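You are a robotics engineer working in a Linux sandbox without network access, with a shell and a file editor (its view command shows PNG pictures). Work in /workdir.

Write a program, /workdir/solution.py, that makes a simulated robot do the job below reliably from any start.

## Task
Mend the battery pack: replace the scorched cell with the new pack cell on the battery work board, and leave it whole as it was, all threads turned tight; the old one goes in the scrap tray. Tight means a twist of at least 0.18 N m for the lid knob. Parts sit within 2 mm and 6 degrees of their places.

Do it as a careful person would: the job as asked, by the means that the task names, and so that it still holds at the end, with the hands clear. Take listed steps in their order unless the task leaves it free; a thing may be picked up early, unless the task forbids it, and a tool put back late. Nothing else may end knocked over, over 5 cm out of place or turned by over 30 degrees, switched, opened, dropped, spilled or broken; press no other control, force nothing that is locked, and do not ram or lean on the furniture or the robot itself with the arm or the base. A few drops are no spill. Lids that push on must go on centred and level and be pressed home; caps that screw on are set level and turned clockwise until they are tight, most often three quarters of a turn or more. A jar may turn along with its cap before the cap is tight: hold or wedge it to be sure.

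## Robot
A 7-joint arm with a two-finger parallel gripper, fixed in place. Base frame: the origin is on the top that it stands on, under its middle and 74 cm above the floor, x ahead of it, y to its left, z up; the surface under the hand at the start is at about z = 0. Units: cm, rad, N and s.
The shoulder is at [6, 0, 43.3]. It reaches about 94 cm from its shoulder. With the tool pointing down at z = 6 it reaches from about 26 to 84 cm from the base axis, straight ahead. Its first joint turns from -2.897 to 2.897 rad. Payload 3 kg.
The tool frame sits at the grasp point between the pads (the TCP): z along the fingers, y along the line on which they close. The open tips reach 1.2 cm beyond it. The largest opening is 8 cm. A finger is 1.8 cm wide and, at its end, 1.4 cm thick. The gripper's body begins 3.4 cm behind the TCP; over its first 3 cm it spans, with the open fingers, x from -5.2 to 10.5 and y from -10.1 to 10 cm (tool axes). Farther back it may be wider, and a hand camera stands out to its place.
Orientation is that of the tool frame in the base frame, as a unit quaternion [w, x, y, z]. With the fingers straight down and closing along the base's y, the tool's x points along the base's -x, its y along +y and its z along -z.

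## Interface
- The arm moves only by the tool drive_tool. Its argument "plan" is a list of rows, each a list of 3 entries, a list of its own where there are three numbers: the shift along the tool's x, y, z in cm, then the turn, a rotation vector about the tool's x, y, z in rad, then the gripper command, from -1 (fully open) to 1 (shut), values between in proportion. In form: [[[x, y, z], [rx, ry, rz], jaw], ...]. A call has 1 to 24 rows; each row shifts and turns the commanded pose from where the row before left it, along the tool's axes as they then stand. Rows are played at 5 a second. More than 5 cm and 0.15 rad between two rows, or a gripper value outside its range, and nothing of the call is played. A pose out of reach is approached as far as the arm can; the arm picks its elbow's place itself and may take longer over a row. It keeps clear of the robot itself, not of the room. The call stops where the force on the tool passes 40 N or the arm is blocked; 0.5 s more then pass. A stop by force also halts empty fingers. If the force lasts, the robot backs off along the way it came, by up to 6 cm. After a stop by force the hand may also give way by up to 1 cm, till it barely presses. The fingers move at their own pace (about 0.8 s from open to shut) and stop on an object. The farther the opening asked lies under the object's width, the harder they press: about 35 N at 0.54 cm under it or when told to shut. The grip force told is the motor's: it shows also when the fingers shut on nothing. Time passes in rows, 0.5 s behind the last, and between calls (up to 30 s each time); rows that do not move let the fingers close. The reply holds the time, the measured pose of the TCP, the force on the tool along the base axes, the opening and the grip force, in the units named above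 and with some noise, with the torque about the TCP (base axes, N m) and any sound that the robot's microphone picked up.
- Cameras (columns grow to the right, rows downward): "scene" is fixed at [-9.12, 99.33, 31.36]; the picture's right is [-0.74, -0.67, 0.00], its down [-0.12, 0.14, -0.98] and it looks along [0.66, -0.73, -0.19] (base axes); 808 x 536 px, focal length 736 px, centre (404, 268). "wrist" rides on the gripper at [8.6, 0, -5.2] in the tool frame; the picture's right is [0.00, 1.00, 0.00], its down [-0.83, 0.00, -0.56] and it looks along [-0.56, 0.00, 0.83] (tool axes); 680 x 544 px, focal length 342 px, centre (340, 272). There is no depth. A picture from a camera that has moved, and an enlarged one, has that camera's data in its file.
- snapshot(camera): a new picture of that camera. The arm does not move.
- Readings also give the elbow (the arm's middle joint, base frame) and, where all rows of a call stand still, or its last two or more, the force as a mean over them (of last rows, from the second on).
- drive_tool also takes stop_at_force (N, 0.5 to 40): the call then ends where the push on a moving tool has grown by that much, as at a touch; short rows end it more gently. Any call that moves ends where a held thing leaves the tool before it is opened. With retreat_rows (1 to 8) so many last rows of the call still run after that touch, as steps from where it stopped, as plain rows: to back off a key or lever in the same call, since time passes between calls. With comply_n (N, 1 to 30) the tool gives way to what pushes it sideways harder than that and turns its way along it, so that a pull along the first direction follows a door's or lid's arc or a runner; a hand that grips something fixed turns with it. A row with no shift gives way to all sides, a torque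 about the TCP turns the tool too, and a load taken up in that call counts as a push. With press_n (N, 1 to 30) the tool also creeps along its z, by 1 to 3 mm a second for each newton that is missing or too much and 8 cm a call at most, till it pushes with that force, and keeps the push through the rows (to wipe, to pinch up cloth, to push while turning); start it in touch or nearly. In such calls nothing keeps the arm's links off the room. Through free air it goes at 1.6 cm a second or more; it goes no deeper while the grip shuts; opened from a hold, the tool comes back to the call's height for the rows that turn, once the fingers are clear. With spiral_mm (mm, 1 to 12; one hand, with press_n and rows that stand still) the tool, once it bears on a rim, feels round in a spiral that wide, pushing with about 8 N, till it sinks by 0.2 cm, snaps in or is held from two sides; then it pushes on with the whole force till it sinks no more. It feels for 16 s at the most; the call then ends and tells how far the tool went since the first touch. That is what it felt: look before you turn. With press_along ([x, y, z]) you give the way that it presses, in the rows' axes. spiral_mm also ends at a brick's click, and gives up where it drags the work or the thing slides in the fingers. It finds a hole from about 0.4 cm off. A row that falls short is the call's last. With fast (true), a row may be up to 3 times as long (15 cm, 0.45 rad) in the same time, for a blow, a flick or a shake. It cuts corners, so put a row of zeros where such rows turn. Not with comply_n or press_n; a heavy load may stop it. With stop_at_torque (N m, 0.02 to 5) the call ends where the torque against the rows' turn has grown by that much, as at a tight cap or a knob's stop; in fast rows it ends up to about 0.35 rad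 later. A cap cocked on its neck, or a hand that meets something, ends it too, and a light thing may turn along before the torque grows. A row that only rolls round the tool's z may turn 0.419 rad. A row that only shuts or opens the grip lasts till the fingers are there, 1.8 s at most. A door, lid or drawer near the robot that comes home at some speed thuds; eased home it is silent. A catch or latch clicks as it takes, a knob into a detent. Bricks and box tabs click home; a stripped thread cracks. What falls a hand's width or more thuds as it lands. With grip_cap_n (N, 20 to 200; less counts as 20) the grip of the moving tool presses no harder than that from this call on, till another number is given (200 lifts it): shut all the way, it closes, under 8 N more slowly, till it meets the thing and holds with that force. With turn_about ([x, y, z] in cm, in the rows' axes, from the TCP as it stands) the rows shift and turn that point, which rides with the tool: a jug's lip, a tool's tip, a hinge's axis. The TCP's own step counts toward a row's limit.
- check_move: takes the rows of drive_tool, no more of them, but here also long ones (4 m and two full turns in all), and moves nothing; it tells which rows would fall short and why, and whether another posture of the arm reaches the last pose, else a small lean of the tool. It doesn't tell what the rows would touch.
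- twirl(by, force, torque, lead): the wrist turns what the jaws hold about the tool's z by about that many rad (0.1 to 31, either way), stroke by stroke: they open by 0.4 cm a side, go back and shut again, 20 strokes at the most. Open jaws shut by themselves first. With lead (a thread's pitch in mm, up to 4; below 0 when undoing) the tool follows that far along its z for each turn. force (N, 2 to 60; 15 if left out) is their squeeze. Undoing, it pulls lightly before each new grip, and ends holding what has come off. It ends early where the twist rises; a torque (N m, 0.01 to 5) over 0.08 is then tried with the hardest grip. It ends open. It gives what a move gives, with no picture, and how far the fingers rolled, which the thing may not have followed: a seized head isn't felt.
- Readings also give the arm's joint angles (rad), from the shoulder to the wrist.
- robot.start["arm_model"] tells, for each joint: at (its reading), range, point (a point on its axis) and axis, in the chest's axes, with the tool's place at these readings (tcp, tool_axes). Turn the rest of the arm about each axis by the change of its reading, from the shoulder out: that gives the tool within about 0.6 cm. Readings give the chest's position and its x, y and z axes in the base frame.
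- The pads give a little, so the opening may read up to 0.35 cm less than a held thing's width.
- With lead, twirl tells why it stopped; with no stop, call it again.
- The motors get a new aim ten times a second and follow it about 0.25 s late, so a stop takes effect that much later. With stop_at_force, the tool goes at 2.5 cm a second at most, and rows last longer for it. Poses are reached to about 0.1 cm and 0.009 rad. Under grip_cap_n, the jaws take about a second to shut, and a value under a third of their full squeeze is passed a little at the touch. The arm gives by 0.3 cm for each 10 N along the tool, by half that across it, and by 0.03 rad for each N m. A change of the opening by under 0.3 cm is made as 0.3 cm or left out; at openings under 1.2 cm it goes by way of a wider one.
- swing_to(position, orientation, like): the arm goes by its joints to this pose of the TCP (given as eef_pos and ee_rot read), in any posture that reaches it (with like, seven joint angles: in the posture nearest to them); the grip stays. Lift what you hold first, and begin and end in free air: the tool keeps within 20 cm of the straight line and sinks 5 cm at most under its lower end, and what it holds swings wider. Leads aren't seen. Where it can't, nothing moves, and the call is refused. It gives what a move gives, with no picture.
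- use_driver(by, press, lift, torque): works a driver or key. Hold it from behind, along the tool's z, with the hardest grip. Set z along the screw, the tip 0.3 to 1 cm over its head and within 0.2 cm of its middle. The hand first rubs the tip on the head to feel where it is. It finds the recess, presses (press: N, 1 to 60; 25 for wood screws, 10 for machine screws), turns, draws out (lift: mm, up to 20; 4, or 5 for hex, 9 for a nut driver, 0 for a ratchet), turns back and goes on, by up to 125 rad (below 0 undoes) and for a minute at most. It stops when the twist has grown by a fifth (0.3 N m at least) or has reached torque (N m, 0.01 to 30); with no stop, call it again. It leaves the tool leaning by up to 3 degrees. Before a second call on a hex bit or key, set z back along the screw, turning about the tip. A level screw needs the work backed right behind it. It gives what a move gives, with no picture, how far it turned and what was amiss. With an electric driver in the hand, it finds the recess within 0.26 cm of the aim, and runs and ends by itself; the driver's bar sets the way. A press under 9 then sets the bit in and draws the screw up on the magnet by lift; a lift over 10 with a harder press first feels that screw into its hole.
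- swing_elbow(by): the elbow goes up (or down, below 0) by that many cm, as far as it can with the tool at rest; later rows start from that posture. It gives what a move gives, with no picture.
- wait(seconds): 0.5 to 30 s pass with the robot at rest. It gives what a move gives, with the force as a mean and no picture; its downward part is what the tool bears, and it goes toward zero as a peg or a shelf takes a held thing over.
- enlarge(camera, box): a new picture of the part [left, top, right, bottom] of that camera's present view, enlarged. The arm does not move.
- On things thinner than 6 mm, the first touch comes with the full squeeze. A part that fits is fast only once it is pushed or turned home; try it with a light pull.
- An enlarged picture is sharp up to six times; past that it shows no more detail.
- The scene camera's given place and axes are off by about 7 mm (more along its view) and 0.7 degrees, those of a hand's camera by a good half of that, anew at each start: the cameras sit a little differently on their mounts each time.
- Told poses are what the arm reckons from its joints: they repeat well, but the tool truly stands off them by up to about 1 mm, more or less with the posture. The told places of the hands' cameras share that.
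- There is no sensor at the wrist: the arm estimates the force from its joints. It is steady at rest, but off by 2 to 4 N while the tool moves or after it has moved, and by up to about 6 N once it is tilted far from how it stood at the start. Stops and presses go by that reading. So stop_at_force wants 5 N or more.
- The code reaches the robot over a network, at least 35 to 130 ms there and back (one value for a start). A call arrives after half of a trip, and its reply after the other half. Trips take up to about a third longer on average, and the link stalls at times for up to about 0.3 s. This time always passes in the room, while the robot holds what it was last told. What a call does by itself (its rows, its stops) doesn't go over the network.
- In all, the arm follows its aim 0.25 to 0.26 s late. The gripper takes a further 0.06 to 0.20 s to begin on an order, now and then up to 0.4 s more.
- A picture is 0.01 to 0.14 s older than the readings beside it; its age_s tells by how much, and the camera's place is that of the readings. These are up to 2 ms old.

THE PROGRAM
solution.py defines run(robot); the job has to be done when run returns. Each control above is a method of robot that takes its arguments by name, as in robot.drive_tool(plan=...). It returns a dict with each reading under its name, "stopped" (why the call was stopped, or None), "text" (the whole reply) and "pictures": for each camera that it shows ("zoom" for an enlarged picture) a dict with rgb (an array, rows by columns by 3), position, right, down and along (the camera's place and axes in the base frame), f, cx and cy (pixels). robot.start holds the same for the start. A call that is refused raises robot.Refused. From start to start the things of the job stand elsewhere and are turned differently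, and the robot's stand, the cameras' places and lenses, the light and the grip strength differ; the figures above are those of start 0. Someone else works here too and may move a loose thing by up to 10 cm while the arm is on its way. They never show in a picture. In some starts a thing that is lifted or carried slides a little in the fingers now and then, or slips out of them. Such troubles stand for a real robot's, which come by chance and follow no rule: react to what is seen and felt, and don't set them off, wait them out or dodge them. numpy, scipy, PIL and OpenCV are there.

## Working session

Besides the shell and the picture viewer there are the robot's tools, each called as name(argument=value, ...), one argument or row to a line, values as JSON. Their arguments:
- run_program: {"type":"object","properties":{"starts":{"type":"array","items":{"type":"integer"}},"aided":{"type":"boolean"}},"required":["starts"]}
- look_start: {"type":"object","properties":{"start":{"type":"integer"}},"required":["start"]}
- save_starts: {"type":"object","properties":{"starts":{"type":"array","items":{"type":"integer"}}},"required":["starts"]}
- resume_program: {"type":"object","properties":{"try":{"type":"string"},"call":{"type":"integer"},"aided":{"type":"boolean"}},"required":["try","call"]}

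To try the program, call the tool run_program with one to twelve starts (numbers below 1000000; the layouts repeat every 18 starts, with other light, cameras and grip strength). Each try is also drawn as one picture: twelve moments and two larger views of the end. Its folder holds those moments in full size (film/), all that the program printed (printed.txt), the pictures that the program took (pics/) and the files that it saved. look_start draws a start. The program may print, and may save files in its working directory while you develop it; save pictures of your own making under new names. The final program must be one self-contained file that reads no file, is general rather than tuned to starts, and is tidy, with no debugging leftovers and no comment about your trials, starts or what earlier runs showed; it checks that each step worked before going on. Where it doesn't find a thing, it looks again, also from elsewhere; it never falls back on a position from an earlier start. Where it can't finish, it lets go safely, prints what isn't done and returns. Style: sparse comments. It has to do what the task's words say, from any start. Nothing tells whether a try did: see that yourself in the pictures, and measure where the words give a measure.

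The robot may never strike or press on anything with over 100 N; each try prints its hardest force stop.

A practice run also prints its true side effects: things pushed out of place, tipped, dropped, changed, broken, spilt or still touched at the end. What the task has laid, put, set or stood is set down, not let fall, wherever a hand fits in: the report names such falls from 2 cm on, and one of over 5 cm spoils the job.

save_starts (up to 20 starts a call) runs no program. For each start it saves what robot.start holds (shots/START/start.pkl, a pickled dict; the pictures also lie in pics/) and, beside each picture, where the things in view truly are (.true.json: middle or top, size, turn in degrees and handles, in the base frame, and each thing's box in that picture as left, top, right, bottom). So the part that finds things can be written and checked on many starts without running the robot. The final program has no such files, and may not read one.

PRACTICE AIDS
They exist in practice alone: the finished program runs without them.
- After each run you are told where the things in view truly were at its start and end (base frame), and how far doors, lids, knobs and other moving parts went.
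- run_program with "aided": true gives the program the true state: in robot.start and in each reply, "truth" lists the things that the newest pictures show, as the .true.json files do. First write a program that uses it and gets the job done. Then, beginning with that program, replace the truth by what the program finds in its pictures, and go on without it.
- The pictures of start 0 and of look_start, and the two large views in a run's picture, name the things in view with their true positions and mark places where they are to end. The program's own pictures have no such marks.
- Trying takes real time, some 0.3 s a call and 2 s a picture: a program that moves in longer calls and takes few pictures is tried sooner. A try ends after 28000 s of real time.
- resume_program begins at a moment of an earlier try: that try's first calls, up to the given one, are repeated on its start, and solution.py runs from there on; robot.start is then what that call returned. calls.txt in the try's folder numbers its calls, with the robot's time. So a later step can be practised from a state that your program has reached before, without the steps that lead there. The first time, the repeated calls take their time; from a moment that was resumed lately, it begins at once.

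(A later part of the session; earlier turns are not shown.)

```bash
cd /workdir && ls && cat build.sh && wc -l src/*.py && cat src/a_geom.py src/b_see.py
```

```text
__pycache__
build.sh
cams.pkl
cap.py
dv.py
ed.py
ev.py
lg.sh
mont.py
old
pics
pr.py
rp.py
runs
seg.sh
shots
solution.py
src
st.py
start0
t1.py
t10.py
t11.py
t12.py
t13.py
t14.py
t15.py
t16.py
t17.py
t18.py
t19.py
t2.py
t20.py
t21.py
t3.py
t4.py
t5.py
t6.py
t7.py
t8.py
t9.py
tr.py
v
x1.py
x2.py
x3.py
x4.py
xlib.py
#!/bin/bash
cd /workdir; cat src/a_geom.py src/b_see.py src/c_arm.py src/d_world.py src/e_hand.py src/f_job.py > solution.py
[ "$1" = final ] || cat src/z_dev.py $1 >> solution.py
python3 -m pyflakes solution.py 2>/dev/null; python3 -m py_compile solution.py; wc -l solution.py
  261 src/a_geom.py
  316 src/b_see.py
  243 src/c_arm.py
  296 src/d_world.py
  227 src/e_hand.py
  290 src/f_job.py
   70 src/z_dev.py
 1703 total
"""Mends the battery pack: opens it, swaps the scorched cell for the new one and closes it tight."""
from contextlib import suppress
from itertools import product
from operator import itemgetter

import cv2
import numpy as np
from scipy import ndimage
from scipy.spatial.transform import Rotation

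TURN = 2 * np.pi
inv = np.linalg.inv
norm = np.linalg.norm
first = itemgetter(0)


# Geometry: poses are 4 x 4 matrices, lengths are in cm.

def frame(p=(0, 0, 0), R=np.eye(3)):
    T = np.eye(4)
    T[:3, :3], T[:3, 3] = R, p
    return T


def twist(v):
    return frame(v[:3], cv2.Rodrigues(np.array(v[3:], float))[0])


def untwist(T):
    return np.r_[T[:3, 3], Rotation.from_matrix(T[:3, :3]).as_rotvec()]


def flat(x=0., y=0., z=0., yaw=0.):
    return twist([x, y, z, 0, 0, yaw])


def pitch(angle):
    return twist([0, 0, 0, 0, angle, 0])


def apply(T, P):
    return np.asarray(P, float) @ T[:3, :3].T + T[:3, 3]


def wrap(angle, period=TURN):
    return (angle + period / 2) % period - period / 2


def heading(T):
    return np.arctan2(-T[0, 1], T[1, 1])


def tilt(T):
    return np.arccos(np.clip(T[2, 2], -1, 1))


def unit(v):
    return v / np.maximum(norm(v, axis=-1, keepdims=True), 1e-9)


def ramp(x, low, high):
    return np.clip((x - low) / (high - low), 0, 1)


def lift(xy, z):
    return np.c_[xy, np.broadcast_to(z, len(xy))]


def circle(radius, count=24, centre=(0, 0)):
    a = np.arange(count) * TURN / count
    return np.c_[radius * np.cos(a), radius * np.sin(a)] + centre


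def rectangle(length, width, centre=(0, 0)):
    return np.array([[-1, -1], [1, -1], [1, 1], [-1, 1]]) * [length / 2, width / 2] + centre


# Colours, with the white balance set so that the lid is neutral.

def chroma(rgb):
    log = np.log(np.maximum(rgb, 0) + 6)
    return log[..., 0] - log[..., 1], log[..., 2] - log[..., 1]


def near(u, v, centre, radius):
    return ramp(np.hypot(u - centre[0], v - centre[1]), 1.25 * radius, .75 * radius)


BOARD_RGB = np.array([117., 131., 120.])
COLOURS = {
    'red': lambda u, v: ramp(u, .42, .7) * ramp(v, -.5, -.3) * ramp(v, .45, .3),
    'orange': lambda u, v: ramp(u, .5, .65) * ramp(v, -.5, -.75),
    'yellow': lambda u, v: ramp(u, .6, .5) * ramp(u, -.2, 0) * ramp(v, -.7, -1.),
    'purple': lambda u, v: ramp(u, .1, .3) * ramp(v, .25, .5),
    'green': lambda u, v: ramp(u, -.3, -.6) * ramp(v, .1, -.1),
    'brown': lambda u, v: ramp(u, .28, .4) * ramp(u, .85, .7) * ramp(v, -.05, -.15) * ramp(v, -.75, -.6),
    'grey': lambda u, v: near(u, v, (.02, 0), .085),
    'board': lambda u, v: near(u, v, (-.11, -.085), .075),
    'wood': lambda u, v: near(u, v, (.21, -.33), .16),
    'cool': lambda u, v: ramp(u - v, .33, .2) * near(u, v, (-.1, -.1), .3),
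}


def share(rgb, colour):
    return COLOURS[colour](*chroma(rgb))


# Shapes

class Prism:
    """A counter-clockwise outline drawn out from z0 to z1."""

    def __init__(self, outline, z0, z1, colour=None, hollow=False, step=.3):
        self.outline, self.z0, self.z1, self.colour, self.hollow = outline, z0, z1, colour, hollow
        self.low, self.high = np.r_[outline.min(0), z0], np.r_[outline.max(0), z1]
        run = np.roll(outline, -1, 0) - outline
        self.along = unit(run)
        self.out = self.along[:, ::-1] * [1, -1]
        counts = np.ceil(norm(run, axis=1) / step).astype(int)
        self.side = np.repeat(np.arange(len(run)), counts)
        part = np.concatenate([(np.arange(n) + .5) / n for n in counts])
        self.rim = outline[self.side] + part[:, None] * run[self.side]
        count = int(np.ceil((z1 - z0) / step))
        self.levels = z0 + (np.arange(count) + .5) / count * (z1 - z0)

    def contour(self, eye):
        """Rows of point, tangent and outward direction along the silhouette."""
        facing = ((eye[:2] - self.outline) * self.out).sum(1) > 0
        rows = []
        for z, up in ((self.z1, 1), (self.z0, -1)):
            on = facing[self.side] != (up * (eye[2] - z) > 0)
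            side = self.side[on]
            rows.append(np.c_[lift(self.rim[on], z), lift(self.along[side], 0), lift(self.out[side], up)])
        for i in np.flatnonzero(facing != np.roll(facing, 1)):
            out = self.out[i] + self.out[i - 1]
            rows.append([[*self.outline[i], z, 0, 0, 1, *out, 0] for z in self.levels])
        return np.vstack(rows)

    def skin(self):
        step = .4 if max(self.high - self.low) < 20 else 1.
        x, y = np.meshgrid(*(np.arange(a + step / 2, b, step) for a, b in zip(self.low[:2], self.high[:2])))
        face = np.c_[x.ravel(), y.ravel()]
        face = face[(((face[:, None] - self.outline) * self.out).sum(2) < 0).all(1) & (not self.hollow)]
        rim = self.rim[::1 + len(self.outline) // 16]
        return np.vstack([lift(np.vstack([face, rim]), z) for z in (self.z0, self.z1)]
                         + [lift(rim[::2], z) for z in self.levels[1::2]])

    def hides(self, eye, P, margin=.12):
        ray = P - eye
        ray = ray - .3 * unit(ray) + 1e-9
        grow = np.array([margin, margin, 0])
        a, b = (self.low - grow - eye) / ray, (self.high + grow - eye) / ray
        enter, leave = np.minimum(a, b).max(1), np.maximum(a, b).min(1)
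        return (enter < leave) & (enter < 1) & (leave > 0) & (not self.hollow)


class Mark:
    """The edge of a patch or hole in a face that looks up (1) or down (-1), darker or lighter than what is round it."""

    def __init__(self, outline, z, colour, facing=1):
        edge = Prism(outline, z, z + .1)
        self.z, self.colour, self.facing = z, colour, facing
        self.rows = np.c_[lift(edge.rim, z), lift(edge.along[edge.side], 0), lift(edge.out[edge.side], 0)]

    def contour(self, eye):
        return self.rows[self.facing * (eye[2] - self.z) > .2 * norm(eye - self.rows[:, :3], axis=1)]


class Shape:
    """Prisms with their marks. A turn about z by 1 / order of the circle leaves the thing as it was.

    holds: heights of the TCP for the usual grasp, from above and across width.
    pinches: further places to grip, as a frame whose y is the closing line, with the width there.
    turns: quarter turns from upright when x, y, z or -z points up; None where it cannot rest so.
    """

    def __init__(self, prisms, marks=(), screws=(), order=1, width=0., holds=(), pinches=(), turns=(1, 1, 0, 2)):
        self.prisms, self.marks, self.screws = prisms, marks, np.reshape(screws, (-1, 3))
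        self.order, self.width, self.holds, self.pinches, self.turns = order, width, holds, pinches, turns
        self.colours = {p.colour for p in prisms} - {None}
        self.corners = np.vstack([lift(p.outline, z) for p in prisms for z in (p.z0, p.z1)])
        self.middle = (self.corners.min(0) + self.corners.max(0)) / 2
        self.radius = norm(self.corners - self.middle, axis=1).max()
        self.boxes = np.array([[p.low, p.high] for p in prisms])
        self.skin = np.vstack([p.skin() for p in prisms])

    def variants(self, T, most=8):
        count = min(self.order, most)
        return [T @ flat(yaw=TURN * i / count) for i in range(count)]

    def posed(self, p, attitude):
        """The pose that has the middle at p."""
        return flat(*p) @ frame(R=attitude[:3, :3]) @ flat(*-self.middle)

    def standing(self, T, z):
        """T raised or lowered to rest on the level z."""
        return flat(z=z - apply(T, self.corners)[:, 2].min()) @ T

    def turns_from_upright(self, T):
        axis = np.abs(T[2, :3]).argmax()
        return self.turns[axis + (axis == 2 and T[2, 2] < 0)]


def star(tip, valley, lobes=8, count=32):
    a = np.arange(count) * TURN / count
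    return circle(1., count) * (tip - (tip - valley) * np.abs(np.sin(a * lobes / 2)))[:, None]


# Each shape has its origin under its middle. The case's is on the table, with x towards the tray's end.
BOARD_TOP, TRAY_FLOOR, STUD_TOP, SLOT_RIM, THREAD = 1.4, .4, 11.3, 6.1, .1
STUDS, SLOTS = (-6.8, 6.8), 2.15 * np.arange(-2, 3)
CELL_SEAT, CONTACT_SEAT, LID_SEAT, KNOB_SEAT = 2.2, 8.7, 8.5, 10.7
CELL_LENGTH, CELL_RADIUS, KNOB_HEIGHT, LID_HEIGHT = 6.5, .9, 1.5, 2.2

ON_SIDE = twist([0, 0, 0, np.pi / 2, 0, 0])

KNOB = Shape([Prism(star(1.39, 1.19), .565, 1.47, 'red'), Prism(circle(.7, 16), 0, .565, 'red')],
             [Mark(circle(.31), KNOB_HEIGHT, 'dark'), Mark(circle(.34), 0, 'dark', -1)],
             order=8, width=2.65, holds=[1.6],
             pinches=[*((flat(z=z, yaw=np.pi / 8), 2.65) for z in (.85, .68)), (flat(z=.75) @ ON_SIDE, 1.5)])
LID = Shape([Prism(rectangle(16.16, 3.59), 0, 2.17, 'grey')],
            [*(Mark(circle(.355, 24, (x, 0)), LID_HEIGHT, 'any') for x in STUDS),
             Mark(rectangle(15.6, 3), 0, 'dark', -1)],
            width=3.6, holds=[1.6], turns=(1, 2, 0, 2),
            pinches=[(flat(x, 0, 1.1) @ roll, width) for x in (0, -3.5, 3.5, -7, 7)
                     for roll, width in ((np.eye(4), 3.6), (ON_SIDE, 2.2))])
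CONTACT = Shape([Prism(rectangle(15.14, 2.57), .2, .41, 'green'), Prism(rectangle(3.42, 1.56), .45, 1.44, 'yellow'),
                 Prism(rectangle(9.5, .9), 0, .2)],
                [*(Mark(circle(.37, 24, (x, 0)), .41, 'any') for x in STUDS),
                 *(Mark(circle(.45, 24, (x, 0)), 0, 'any', -1) for x in SLOTS)],
                width=1.52, holds=[1.9], turns=(None, None, 0, 2),
                pinches=[(flat(z=1), 1.52), (flat(z=1, yaw=np.pi / 2), 3.4),
                         *((flat(x, 0, .45), 2.55) for x in (0, -3.5, 3.5, -6.5, 6.5))])
CELL, OLD_CELL = (
    Shape([Prism(circle(.91, 32), .1, 6.38, colour), Prism(circle(.7, 8), 0, CELL_LENGTH)], [mark],
          order=24, width=1.76, holds=[6.05, 6.7], turns=turns,
          pinches=[*((flat(z=z), 1.76) for z in (3.25, 4.8, 5.8, 1.7, .7)), (flat(z=3.25) @ ON_SIDE, 6.5)])
    for colour, mark, turns in (('purple', Mark(circle(.68), 6.45, 'light'), (1, 1, 0, 2)),
                                ('brown', Mark(circle(.36), CELL_LENGTH, 'light'), (0, 0, 0, 0))))
CASE = Shape([Prism(rectangle(17.92, 6.3), 1.73, 1.88, 'grey'), Prism(rectangle(11.54, 2.98), 1.93, 6.02, 'dark'),
              *(Prism(circle(.3, 8, (x, 0)), 1.9, STUD_TOP) for x in STUDS)],
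             screws=[[x, y, 2.01] for x in (-8.2, 8.2) for y in (-2.4, 2.4)])
TRAY = Shape([Prism(rectangle(12, 9), 0, 2.2, 'red', hollow=True), Prism(rectangle(11.4, 8.4), 0, 2.2, hollow=True),
              Prism(rectangle(11.4, 8.4), 0, TRAY_FLOOR)])
BENCH = Shape([Prism(rectangle(58, 20, (0, 5)), 0, BOARD_TOP), Prism(circle(1.7, 12, (-17, 0)), BOARD_TOP, 3.2),
               *(Prism(rectangle(10, .6, (0, y)), BOARD_TOP, 2.2) for y in (-3.7, 3.7)),
               *(Prism(rectangle(.6, 5, (x, 0)), BOARD_TOP, 2.2) for x in (-9.5, 9.5))])
LEAFLET = np.array([[x, min(15.3 + .3 * rise, 24) + 2 * max(rise - 28, 0), min(rise, 28)]
                    for x in np.arange(-32, 32.1, 2) for rise in np.arange(0, 38, 1.5)])


class Body:
    def __init__(self, shape, T=None, name=''):
        self.shape, self.T, self.name = shape, T, name

    @property
    def middle(self):
        return apply(self.T, self.shape.middle)

    def turned_over(self):
        return self.shape.posed(self.middle, self.T @ ON_SIDE @ ON_SIDE)


# Seeing

MOUNT = frame([8.64, 0, -5.14], Rotation.from_rotvec([0, -.5972, 0]).as_matrix() @ [[0, -1, 0], [1, 0, 0], [0, 0, 1]])


def finger_boxes(opening):
    """Corners of the pads and shanks in the tool frame."""
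    boxes = []
    for side in (-1, 1):
        for rings in (((1.25, -.05, 1.5, .95), (-1., -.05, 1.6, .95)), ((-.8, .3, 1.7, 1.), (-3.6, 1.2, 2.9, 1.15)),
                      ((-3.2, .6, 2.9, 1.2), (-4.5, 0, 2.9, 1.2))):
            boxes.append(np.array([[x, side * (opening / 2 + y), z]
                                   for z, inner, outer, half in rings for y in (inner, outer) for x in (-half, half)]))
    return boxes


class Camera:
    def __init__(self):
        self.fix, self.gain = np.eye(4), np.ones(3, np.float32)


class View:
    def __init__(self, picture, camera, opening=None):
        axes = np.c_[picture['right'], picture['down'], picture['along']]
        self.told = frame(picture['position'], Rotation.from_matrix(axes).as_matrix())
        self.tool = self.told @ inv(MOUNT)
        self.raw, self.camera, self.opening = np.asarray(picture['rgb']), camera, opening
        self.f, self.centre = picture['f'], np.array([picture['cx'], picture['cy']]) - .5

    @property
    def T(self):
        return self.told @ self.camera.fix

    @property
    def rgb(self):
        return self.raw * self.camera.gain

    def pixels(self, P):
        depth = np.maximum(P[..., 2:], 1e-3)
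        return np.clip(self.f * P[..., :2] / depth + self.centre, -2e4, 2e4)

    def project(self, P):
        return self.pixels(apply(inv(self.T), P))

    def on_level(self, uv, z):
        T = self.T
        ray = lift((np.reshape(uv, (-1, 2)) - self.centre) / self.f, 1) @ T[:3, :3].T
        return T[:3, 3] + ray * (z - T[2, 3]) / np.minimum(ray[:, 2:], -1e-6)

    def clear(self):
        """1 where no finger is in the way."""
        mask = np.ones(self.raw.shape[:2], np.uint8)
        if self.opening is not None:
            for box in finger_boxes(self.opening):
                cv2.fillConvexPoly(mask, cv2.convexHull(self.project(apply(self.tool, box)).astype(np.int32)), 0)
        return cv2.erode(mask, np.ones((5, 5)), borderValue=0).astype(np.float32)

    def plan(self, image, T, xs, ys):
        """The image as it lies in the xy plane of T, with rows along ys."""
        x, y = np.meshgrid(xs, ys)
        return sample(image, self.project(apply(T, np.stack([x, y, 0 * x], -1))))

    def silhouette(self, body, shrink=1):
        mask = np.zeros(self.raw[::shrink, ::shrink].shape[:2], np.uint8)
        corners = (self.project(apply(body.T, body.shape.corners)) * 16 / shrink).round().astype(np.int32)
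        for prism in np.split(corners, np.cumsum([2 * len(p.outline) for p in body.shape.prisms[:-1]], dtype=int)):
            cv2.fillConvexPoly(mask, cv2.convexHull(prism), 1, shift=4)
        return mask


def sample(image, uv):
    uv = np.asarray(uv, np.float32)
    grid = uv.reshape(len(uv), -1, 2)
    return cv2.remap(image, grid, None, cv2.INTER_LINEAR).reshape(uv.shape[:-1] + image.shape[2:])


def in_sight(view, clear, P, bodies, own=None):
    seen = sample(clear, view.project(P)) > .99
    for body in bodies:
        back = inv(body.T)
        eye, local = apply(back, view.T[:3, 3]), apply(back, P)
        for prism in body.shape.prisms:
            if prism is not own:
                seen &= ~prism.hides(eye, local)
    return seen


def trace(rgb, uv, normal, colour, reach):
    """Looks along each normal for the edge of that colour; gives its offset and how clear it is."""
    steps = np.arange(-np.ceil(reach) - 4.5, np.ceil(reach) + 3.1, .5)
    line = uv[:, None] + steps[:, None] * normal[:, None]
    profile = sum(sample(rgb, line + k * normal[:, None, ::-1] * [-1, 1]) for k in (-1, 0, 1)) / 3
    deep, profile, steps = profile[:, :-11], profile[:, 3:], steps[3:]
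    inside, outside = (profile[:, :-8] + profile[:, 1:-7]) / 2, (profile[:, 8:] + profile[:, 7:-1]) / 2
    slope = norm(profile[:, 5:-3] - profile[:, 3:-5], axis=2)
    steps = steps[4:-4]
    ratio = np.log((inside.sum(2) + 20) / (outside.sum(2) + 20))
    if colour in COLOURS:
        contrast = .5 * ramp(np.abs(ratio), .15, .4) * (colour == 'grey')
        gate = np.maximum(share(inside, colour), .7 * share(deep, colour))
        gate *= np.maximum(1 - share(outside, colour), contrast)
    else:
        gate = ramp({'dark': -ratio, 'light': ratio, 'any': np.abs(ratio)}[colour], .04, .2)
    score = np.sqrt(slope) * gate * np.exp(-.5 * (steps / (.7 * reach + .5)) ** 2)
    best = score.argmax(1)
    rows = np.arange(len(uv))
    peak = np.maximum(slope - .4 * slope[rows, best, None], 0) * (np.abs(steps - steps[best, None]) <= 1.5) + 1e-9
    return (peak * steps).sum(1) / peak.sum(1), gate[rows, best] * ramp(slope[rows, best], 3, 12)


def find_screw(view, grey, T, point, reach):
    steps = np.arange(-1.2, 1.21, .03)
    patch = np.log(view.plan(grey, T @ flat(*point), steps, steps) + 10)
    blob = cv2.GaussianBlur(patch, (0, 0), 7) - cv2.GaussianBlur(patch, (0, 0), 3.5)
    x, y = np.meshgrid(steps, steps)
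    i, j = np.unravel_index(np.argmax(blob * (np.hypot(x, y) < reach)), blob.shape)
    peak = np.maximum(blob - .6 * blob[i, j], 0) * (np.hypot(x - x[i, j], y - y[i, j]) < .2) + 1e-12
    spot = point + [(peak * x).sum() / peak.sum(), (peak * y).sum() / peak.sum(), 0]
    return view.project(apply(T, spot)), ramp(blob[i, j], .03, .08)


def button_outline(view, T):
    """How clearly the plane T shows, near its origin, the round edge of a cell's plus button."""
    steps = np.arange(-1, 1.001, .02)
    plan = cv2.GaussianBlur(np.log(view.plan(view.rgb.mean(2), T, steps, steps) + 10), (0, 0), 1)
    rays = np.stack([circle(radius) for radius in np.arange(.28, .45, .02)])
    return max(np.percentile(np.ptp(sample(plan, (rays + shift + 1) / .02), axis=0), 30)
               for shift in product(np.arange(-.24, .25, .03), repeat=2))


def observe(view, body, others, reach):
    """Rows of model point, pixel found, normal and weight, and the number of points in sight."""
    rgb, clear, T = view.rgb, view.clear(), body.T
    eye = apply(inv(T), view.T[:3, 3])
    rows, expected = [np.zeros((0, 8))], 0
    for part in (*body.shape.prisms, *body.shape.marks):
        edge = part.contour(eye) if part.colour else ()
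        if len(edge):
            edge = edge[in_sight(view, clear, apply(T, edge[:, :3]), others, part)
                        & in_sight(view, clear, apply(T, edge[:, :3]), [body] * isinstance(part, Prism), part)]
        if not len(edge):
            continue
        uv, ahead, out = (view.project(apply(T, edge[:, :3] + d)) for d in (0, .02 * edge[:, 3:6], .02 * edge[:, 6:]))
        normal = unit(ahead - uv)[:, ::-1] * [-1, 1]
        normal *= np.sign(((out - uv) * normal).sum(1))[:, None]
        scale = view.f / np.median(norm(edge[:, :3] - eye, axis=1))
        span = min(reach, .2) if isinstance(part, Mark) else reach
        offset, weight = trace(rgb, uv, normal, part.colour, max(1.5, span * scale))
        rows.append(np.c_[edge[:, :3], uv + offset[:, None] * normal, normal, weight])
        expected += len(edge)
    for point in body.shape.screws:
        if in_sight(view, clear, apply(T, point + lift(circle(.5, 6), .05)), [body, *others]).all():
            uv, weight = find_screw(view, rgb.mean(2), T, point, min(reach + .1, .45))
            rows.append(np.array([[*point, *uv, *normal, weight] for normal in np.eye(2)] * 12))
            expected += 24
    return np.vstack(rows), expected


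def fit(views, loose, others=(), reaches=(.5, .25, .12, .06), camera_slack=None):
    """Shifts bodies till their edges match the views; gives the share of each one's edges that do.

    loose holds a body, how far each of its six coordinates may be off, and optionally the frame that these refer to.
    """
    bodies = [entry[0] for entry in loose]
    pivots = [entry[2] if len(entry) > 2 else entry[0].T for entry in loose]
    tails = [inv(pivot) @ body.T for pivot, body in zip(pivots, bodies)]
    camera, first_fix = views[0].camera, views[0].camera.fix
    slack = np.array([entry[1] for entry in loose] + [camera_slack or [0] * 6], float)
    x = np.zeros(np.count_nonzero(slack))

    def place(x):
        v = slack.copy()
        v[slack > 0] *= x
        for body, pivot, tail, step in zip(bodies, pivots, tails, v):
            body.T = pivot @ twist(step) @ tail
        camera.fix = first_fix @ twist(v[-1])

    def misses(x):
        place(x)
        return np.concatenate([((view.project(apply(body.T, rows[:, :3])) - rows[:, 3:5]) * rows[:, 5:7]).sum(1)
                               for view, body, rows, _ in seen])

    for reach in reaches:
        seen = [(view, body, *observe(view, body, [b for b in (*bodies, *others) if b is not body], reach))
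                for view in views for body in bodies]
        weight = np.concatenate([rows[:, 7] for _, _, rows, _ in seen])
        for spread in (max(1., 12 * reach), max(.7, 6 * reach), .7):
            miss = misses(x)
            J = np.stack([(misses(x + 1e-3 * step) - miss) / 1e-3 for step in np.eye(len(x))], 1)
            w = weight / (1 + (miss / spread) ** 2)
            x = x - np.linalg.solve(J.T @ (w[:, None] * J) + np.eye(len(x)), J.T @ (w * miss) + x)
    good = (np.abs(misses(x)) < 1.2) * (weight > .3)
    owner = np.concatenate([np.full(len(rows), bodies.index(body)) for _, body, rows, _ in seen])
    return [good[owner == i].sum() / max(20, sum(n for _, b, _, n in seen if b is body)) for i, body in enumerate(bodies)]


class Patches:
    """The patches of a shape's colours in a view, at half size, leaving out what the known things explain."""

    def __init__(self, view, shape, known):
        rgb, valid = view.rgb, view.clear()[::2, ::2] > 0
        mask = cv2.GaussianBlur(np.max([share(rgb, colour) for colour in shape.colours], 0), (0, 0), 2)[::2, ::2] > .45
        mask = ndimage.binary_fill_holes(ndimage.binary_opening(mask) if shape is LID else mask)
        for body in known:
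            free = cv2.dilate(view.silhouette(body, 2), np.ones((5, 5))) == 0
            if body.shape.colours & shape.colours:
                valid &= free
            elif body.shape is not BENCH:
                valid &= free | mask
        self.view, self.valid = view, valid.astype(np.uint8)
        _, self.labels, stats, self.centres = cv2.connectedComponentsWithStats((mask & valid).astype(np.uint8))
        self.areas = np.r_[0, stats[1:, cv2.CC_STAT_AREA]]
        self.support = np.where(cv2.dilate(np.float32(self.labels > 0), np.ones((7, 7))) > 0, 1, self.valid * -1.)

    def compare(self, body):
        """The areas shared and covered by the body's silhouette and the patches it meets, and their offset."""
        drawn = self.view.silhouette(body, 2) & self.valid
        counts = np.bincount(self.labels[drawn > 0], minlength=len(self.areas))
        areas, shared = self.areas * (counts > .1 * np.minimum(self.areas, counts.sum())), counts[1:].sum()
        if not areas.any():
            return 0, counts.sum(), None
        moments = cv2.moments(drawn)
        offset = areas @ self.centres / areas.sum() - np.array([moments['m10'], moments['m01']]) / moments['m00']
        return shared, max(areas.sum(), shared) + counts[0], 2 * offset


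def whereabouts(patches, shape, level, allowed):
    """Points on things of the shape's colour, likeliest first, each with the view that shows it."""
    found = []
    for own in patches:
        view = own.view
        for label in np.flatnonzero(own.areas > 10):
            uv = 2 * own.centres[label]
            ground = level(view.on_level(uv, BOARD_TOP + 1)[0])
            heights = ground + np.arange(1, 12 - ground, .5)
            P = np.vstack([view.on_level(uv, z) for z in heights])
            support = sum(sample(np.float32(other.support), other.view.project(P) / 2) for other in patches) - .03 * heights
            p = P[support.argmax()]
            area = own.areas[label] * (2 * norm(p - view.T[:3, 3]) / view.f) ** 2
            size = area / np.prod(np.ptp(shape.corners, axis=0)) ** (2 / 3)
            if allowed(p) and .15 < size < 5:
                found.append((support.max() + min(size, 1), p, view))
    points = []
    for _, p, view in sorted(found, key=first, reverse=True):
        if all(norm(p - other) > 1.5 for other, _ in points):
            points.append((p, view))
    return points


def overlay(patches, body, height_slack):
    """Shifts a body till its silhouettes lie on the patches; gives how well they then agree."""
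    for _ in range(3):
        results = [own.compare(body) for own in patches]
        rows, offsets = [np.diag([.5, .5, 1 / height_slack])], [np.zeros(3)]
        for own, (_, _, offset) in zip(patches, results):
            if offset is not None:
                uv = own.view.project(body.middle + np.r_[np.zeros((1, 3)), .1 * np.eye(3)])
                rows.append(10 * (uv[1:] - uv[0]).T)
                offsets.append(offset)
        agreement = sum(r[0] for r in results) / max(sum(r[1] for r in results), 1)
        if agreement < .08:
            break
        body.T = flat(*np.linalg.lstsq(np.vstack(rows), np.concatenate(offsets), rcond=None)[0]) @ body.T
    return agreement


def attitudes(shape):
    """Ways for a loose thing to rest and to lean, leaving out those that differ only by being upside down."""
    yaws = [flat(yaw=yaw) for yaw in np.arange(0, np.pi, min(.9 / shape.radius, .4))]
    if shape.order > 1:
        return ([np.eye(4), *(yaw @ pitch(np.pi / 2) for yaw in yaws)],
                [yaw @ pitch(angle) for yaw in yaws for angle in (np.pi / 2, -1.1, 1.1, -.6, .6)] + [np.eye(4)])
    rests = [np.eye(4), ON_SIDE, pitch(np.pi / 2), pitch(np.pi / 2) @ ON_SIDE][:4 if shape is LID else 1]
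    leans = [pitch(angle) @ roll for angle in (0, -.3, .3, -.65, .65, -1, 1) for roll in (np.eye(4), ON_SIDE)]
    return tuple([yaw @ T for yaw in yaws for T in group] for group in (rests, leans * (shape is not TRAY)))


def match_bench(view, around=None, step=.5):
    """The likeliest pose of the work board in one view, and its score."""
    rgb, clear = view.rgb, view.clear()
    reach = 130 if around is None else 40
    origin = np.zeros(2) if around is None else around[:2, 3]
    grid = np.arange(-reach, reach + .01, step)
    layers = {}
    for colour, z, bias in (('cool', BOARD_TOP, .5), ('orange', 2.4, 0), ('red', KNOB_SEAT + 1.1, 0)):
        image = cv2.GaussianBlur((share(rgb, colour) - bias) * clear, (0, 0), 1)
        layers[colour] = cv2.GaussianBlur(view.plan(image, flat(*origin, z), grid, grid), (0, 0), .4 / step)
    x, y = np.meshgrid(*[np.arange(-36, 36.01, step)] * 2)
    best = (-np.inf, None)
    yaws = np.arange(0, TURN, .05) if around is None else heading(around) + np.arange(-.1, .11, .01)
    for yaw in yaws:
        a, b = x * np.cos(yaw) + y * np.sin(yaw), y * np.cos(yaw) - x * np.sin(yaw)
        board = (np.abs(a) < 29) & (np.abs(b - 5) < 10)
        border = (np.abs(a) < 33) & (b > -9) & (b < 14) & ~board
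        knobs = np.hypot(np.abs(a) - STUDS[1], b)
        masks = {'cool': [(board, 1.5), (border, -1.5)],
                 'orange': [(np.hypot(a + 17, b) < 1.6, .7), ((np.abs(a) < 5) & (np.abs(np.abs(b) - 3.7) < .5), .7)],
                 'red': [(knobs < 1.2, 1.), ((np.abs(a) < 4) & (np.abs(b) < 1.2), -1.)]}
        score = sum(cv2.filter2D(layers[colour], -1, sum(w * m / m.sum() for m, w in parts).astype(np.float32),
                                 borderType=cv2.BORDER_CONSTANT) for colour, parts in masks.items())
        i, j = np.unravel_index(score.argmax(), score.shape)
        if score[i, j] > best[0]:
            best = (score[i, j], flat(origin[0] + grid[j], origin[1] + grid[i], 0, yaw))
    return best


def balance(view, bench):
    """Sets the camera's gains by the work board's colour."""
    xs, ys = np.arange(-27, 27.1), np.arange(5, 14.1)
    T = bench @ flat(z=BOARD_TOP)
    patch = view.plan(view.raw.astype(np.float32), T, xs, ys)
    patch = patch[(view.plan(view.clear(), T, xs, ys) > .99) & (share(patch, 'cool') > .3)]
    if len(patch) > 30:
        view.camera.gain = (BOARD_RGB / np.median(patch, 0)).astype(np.float32)
```

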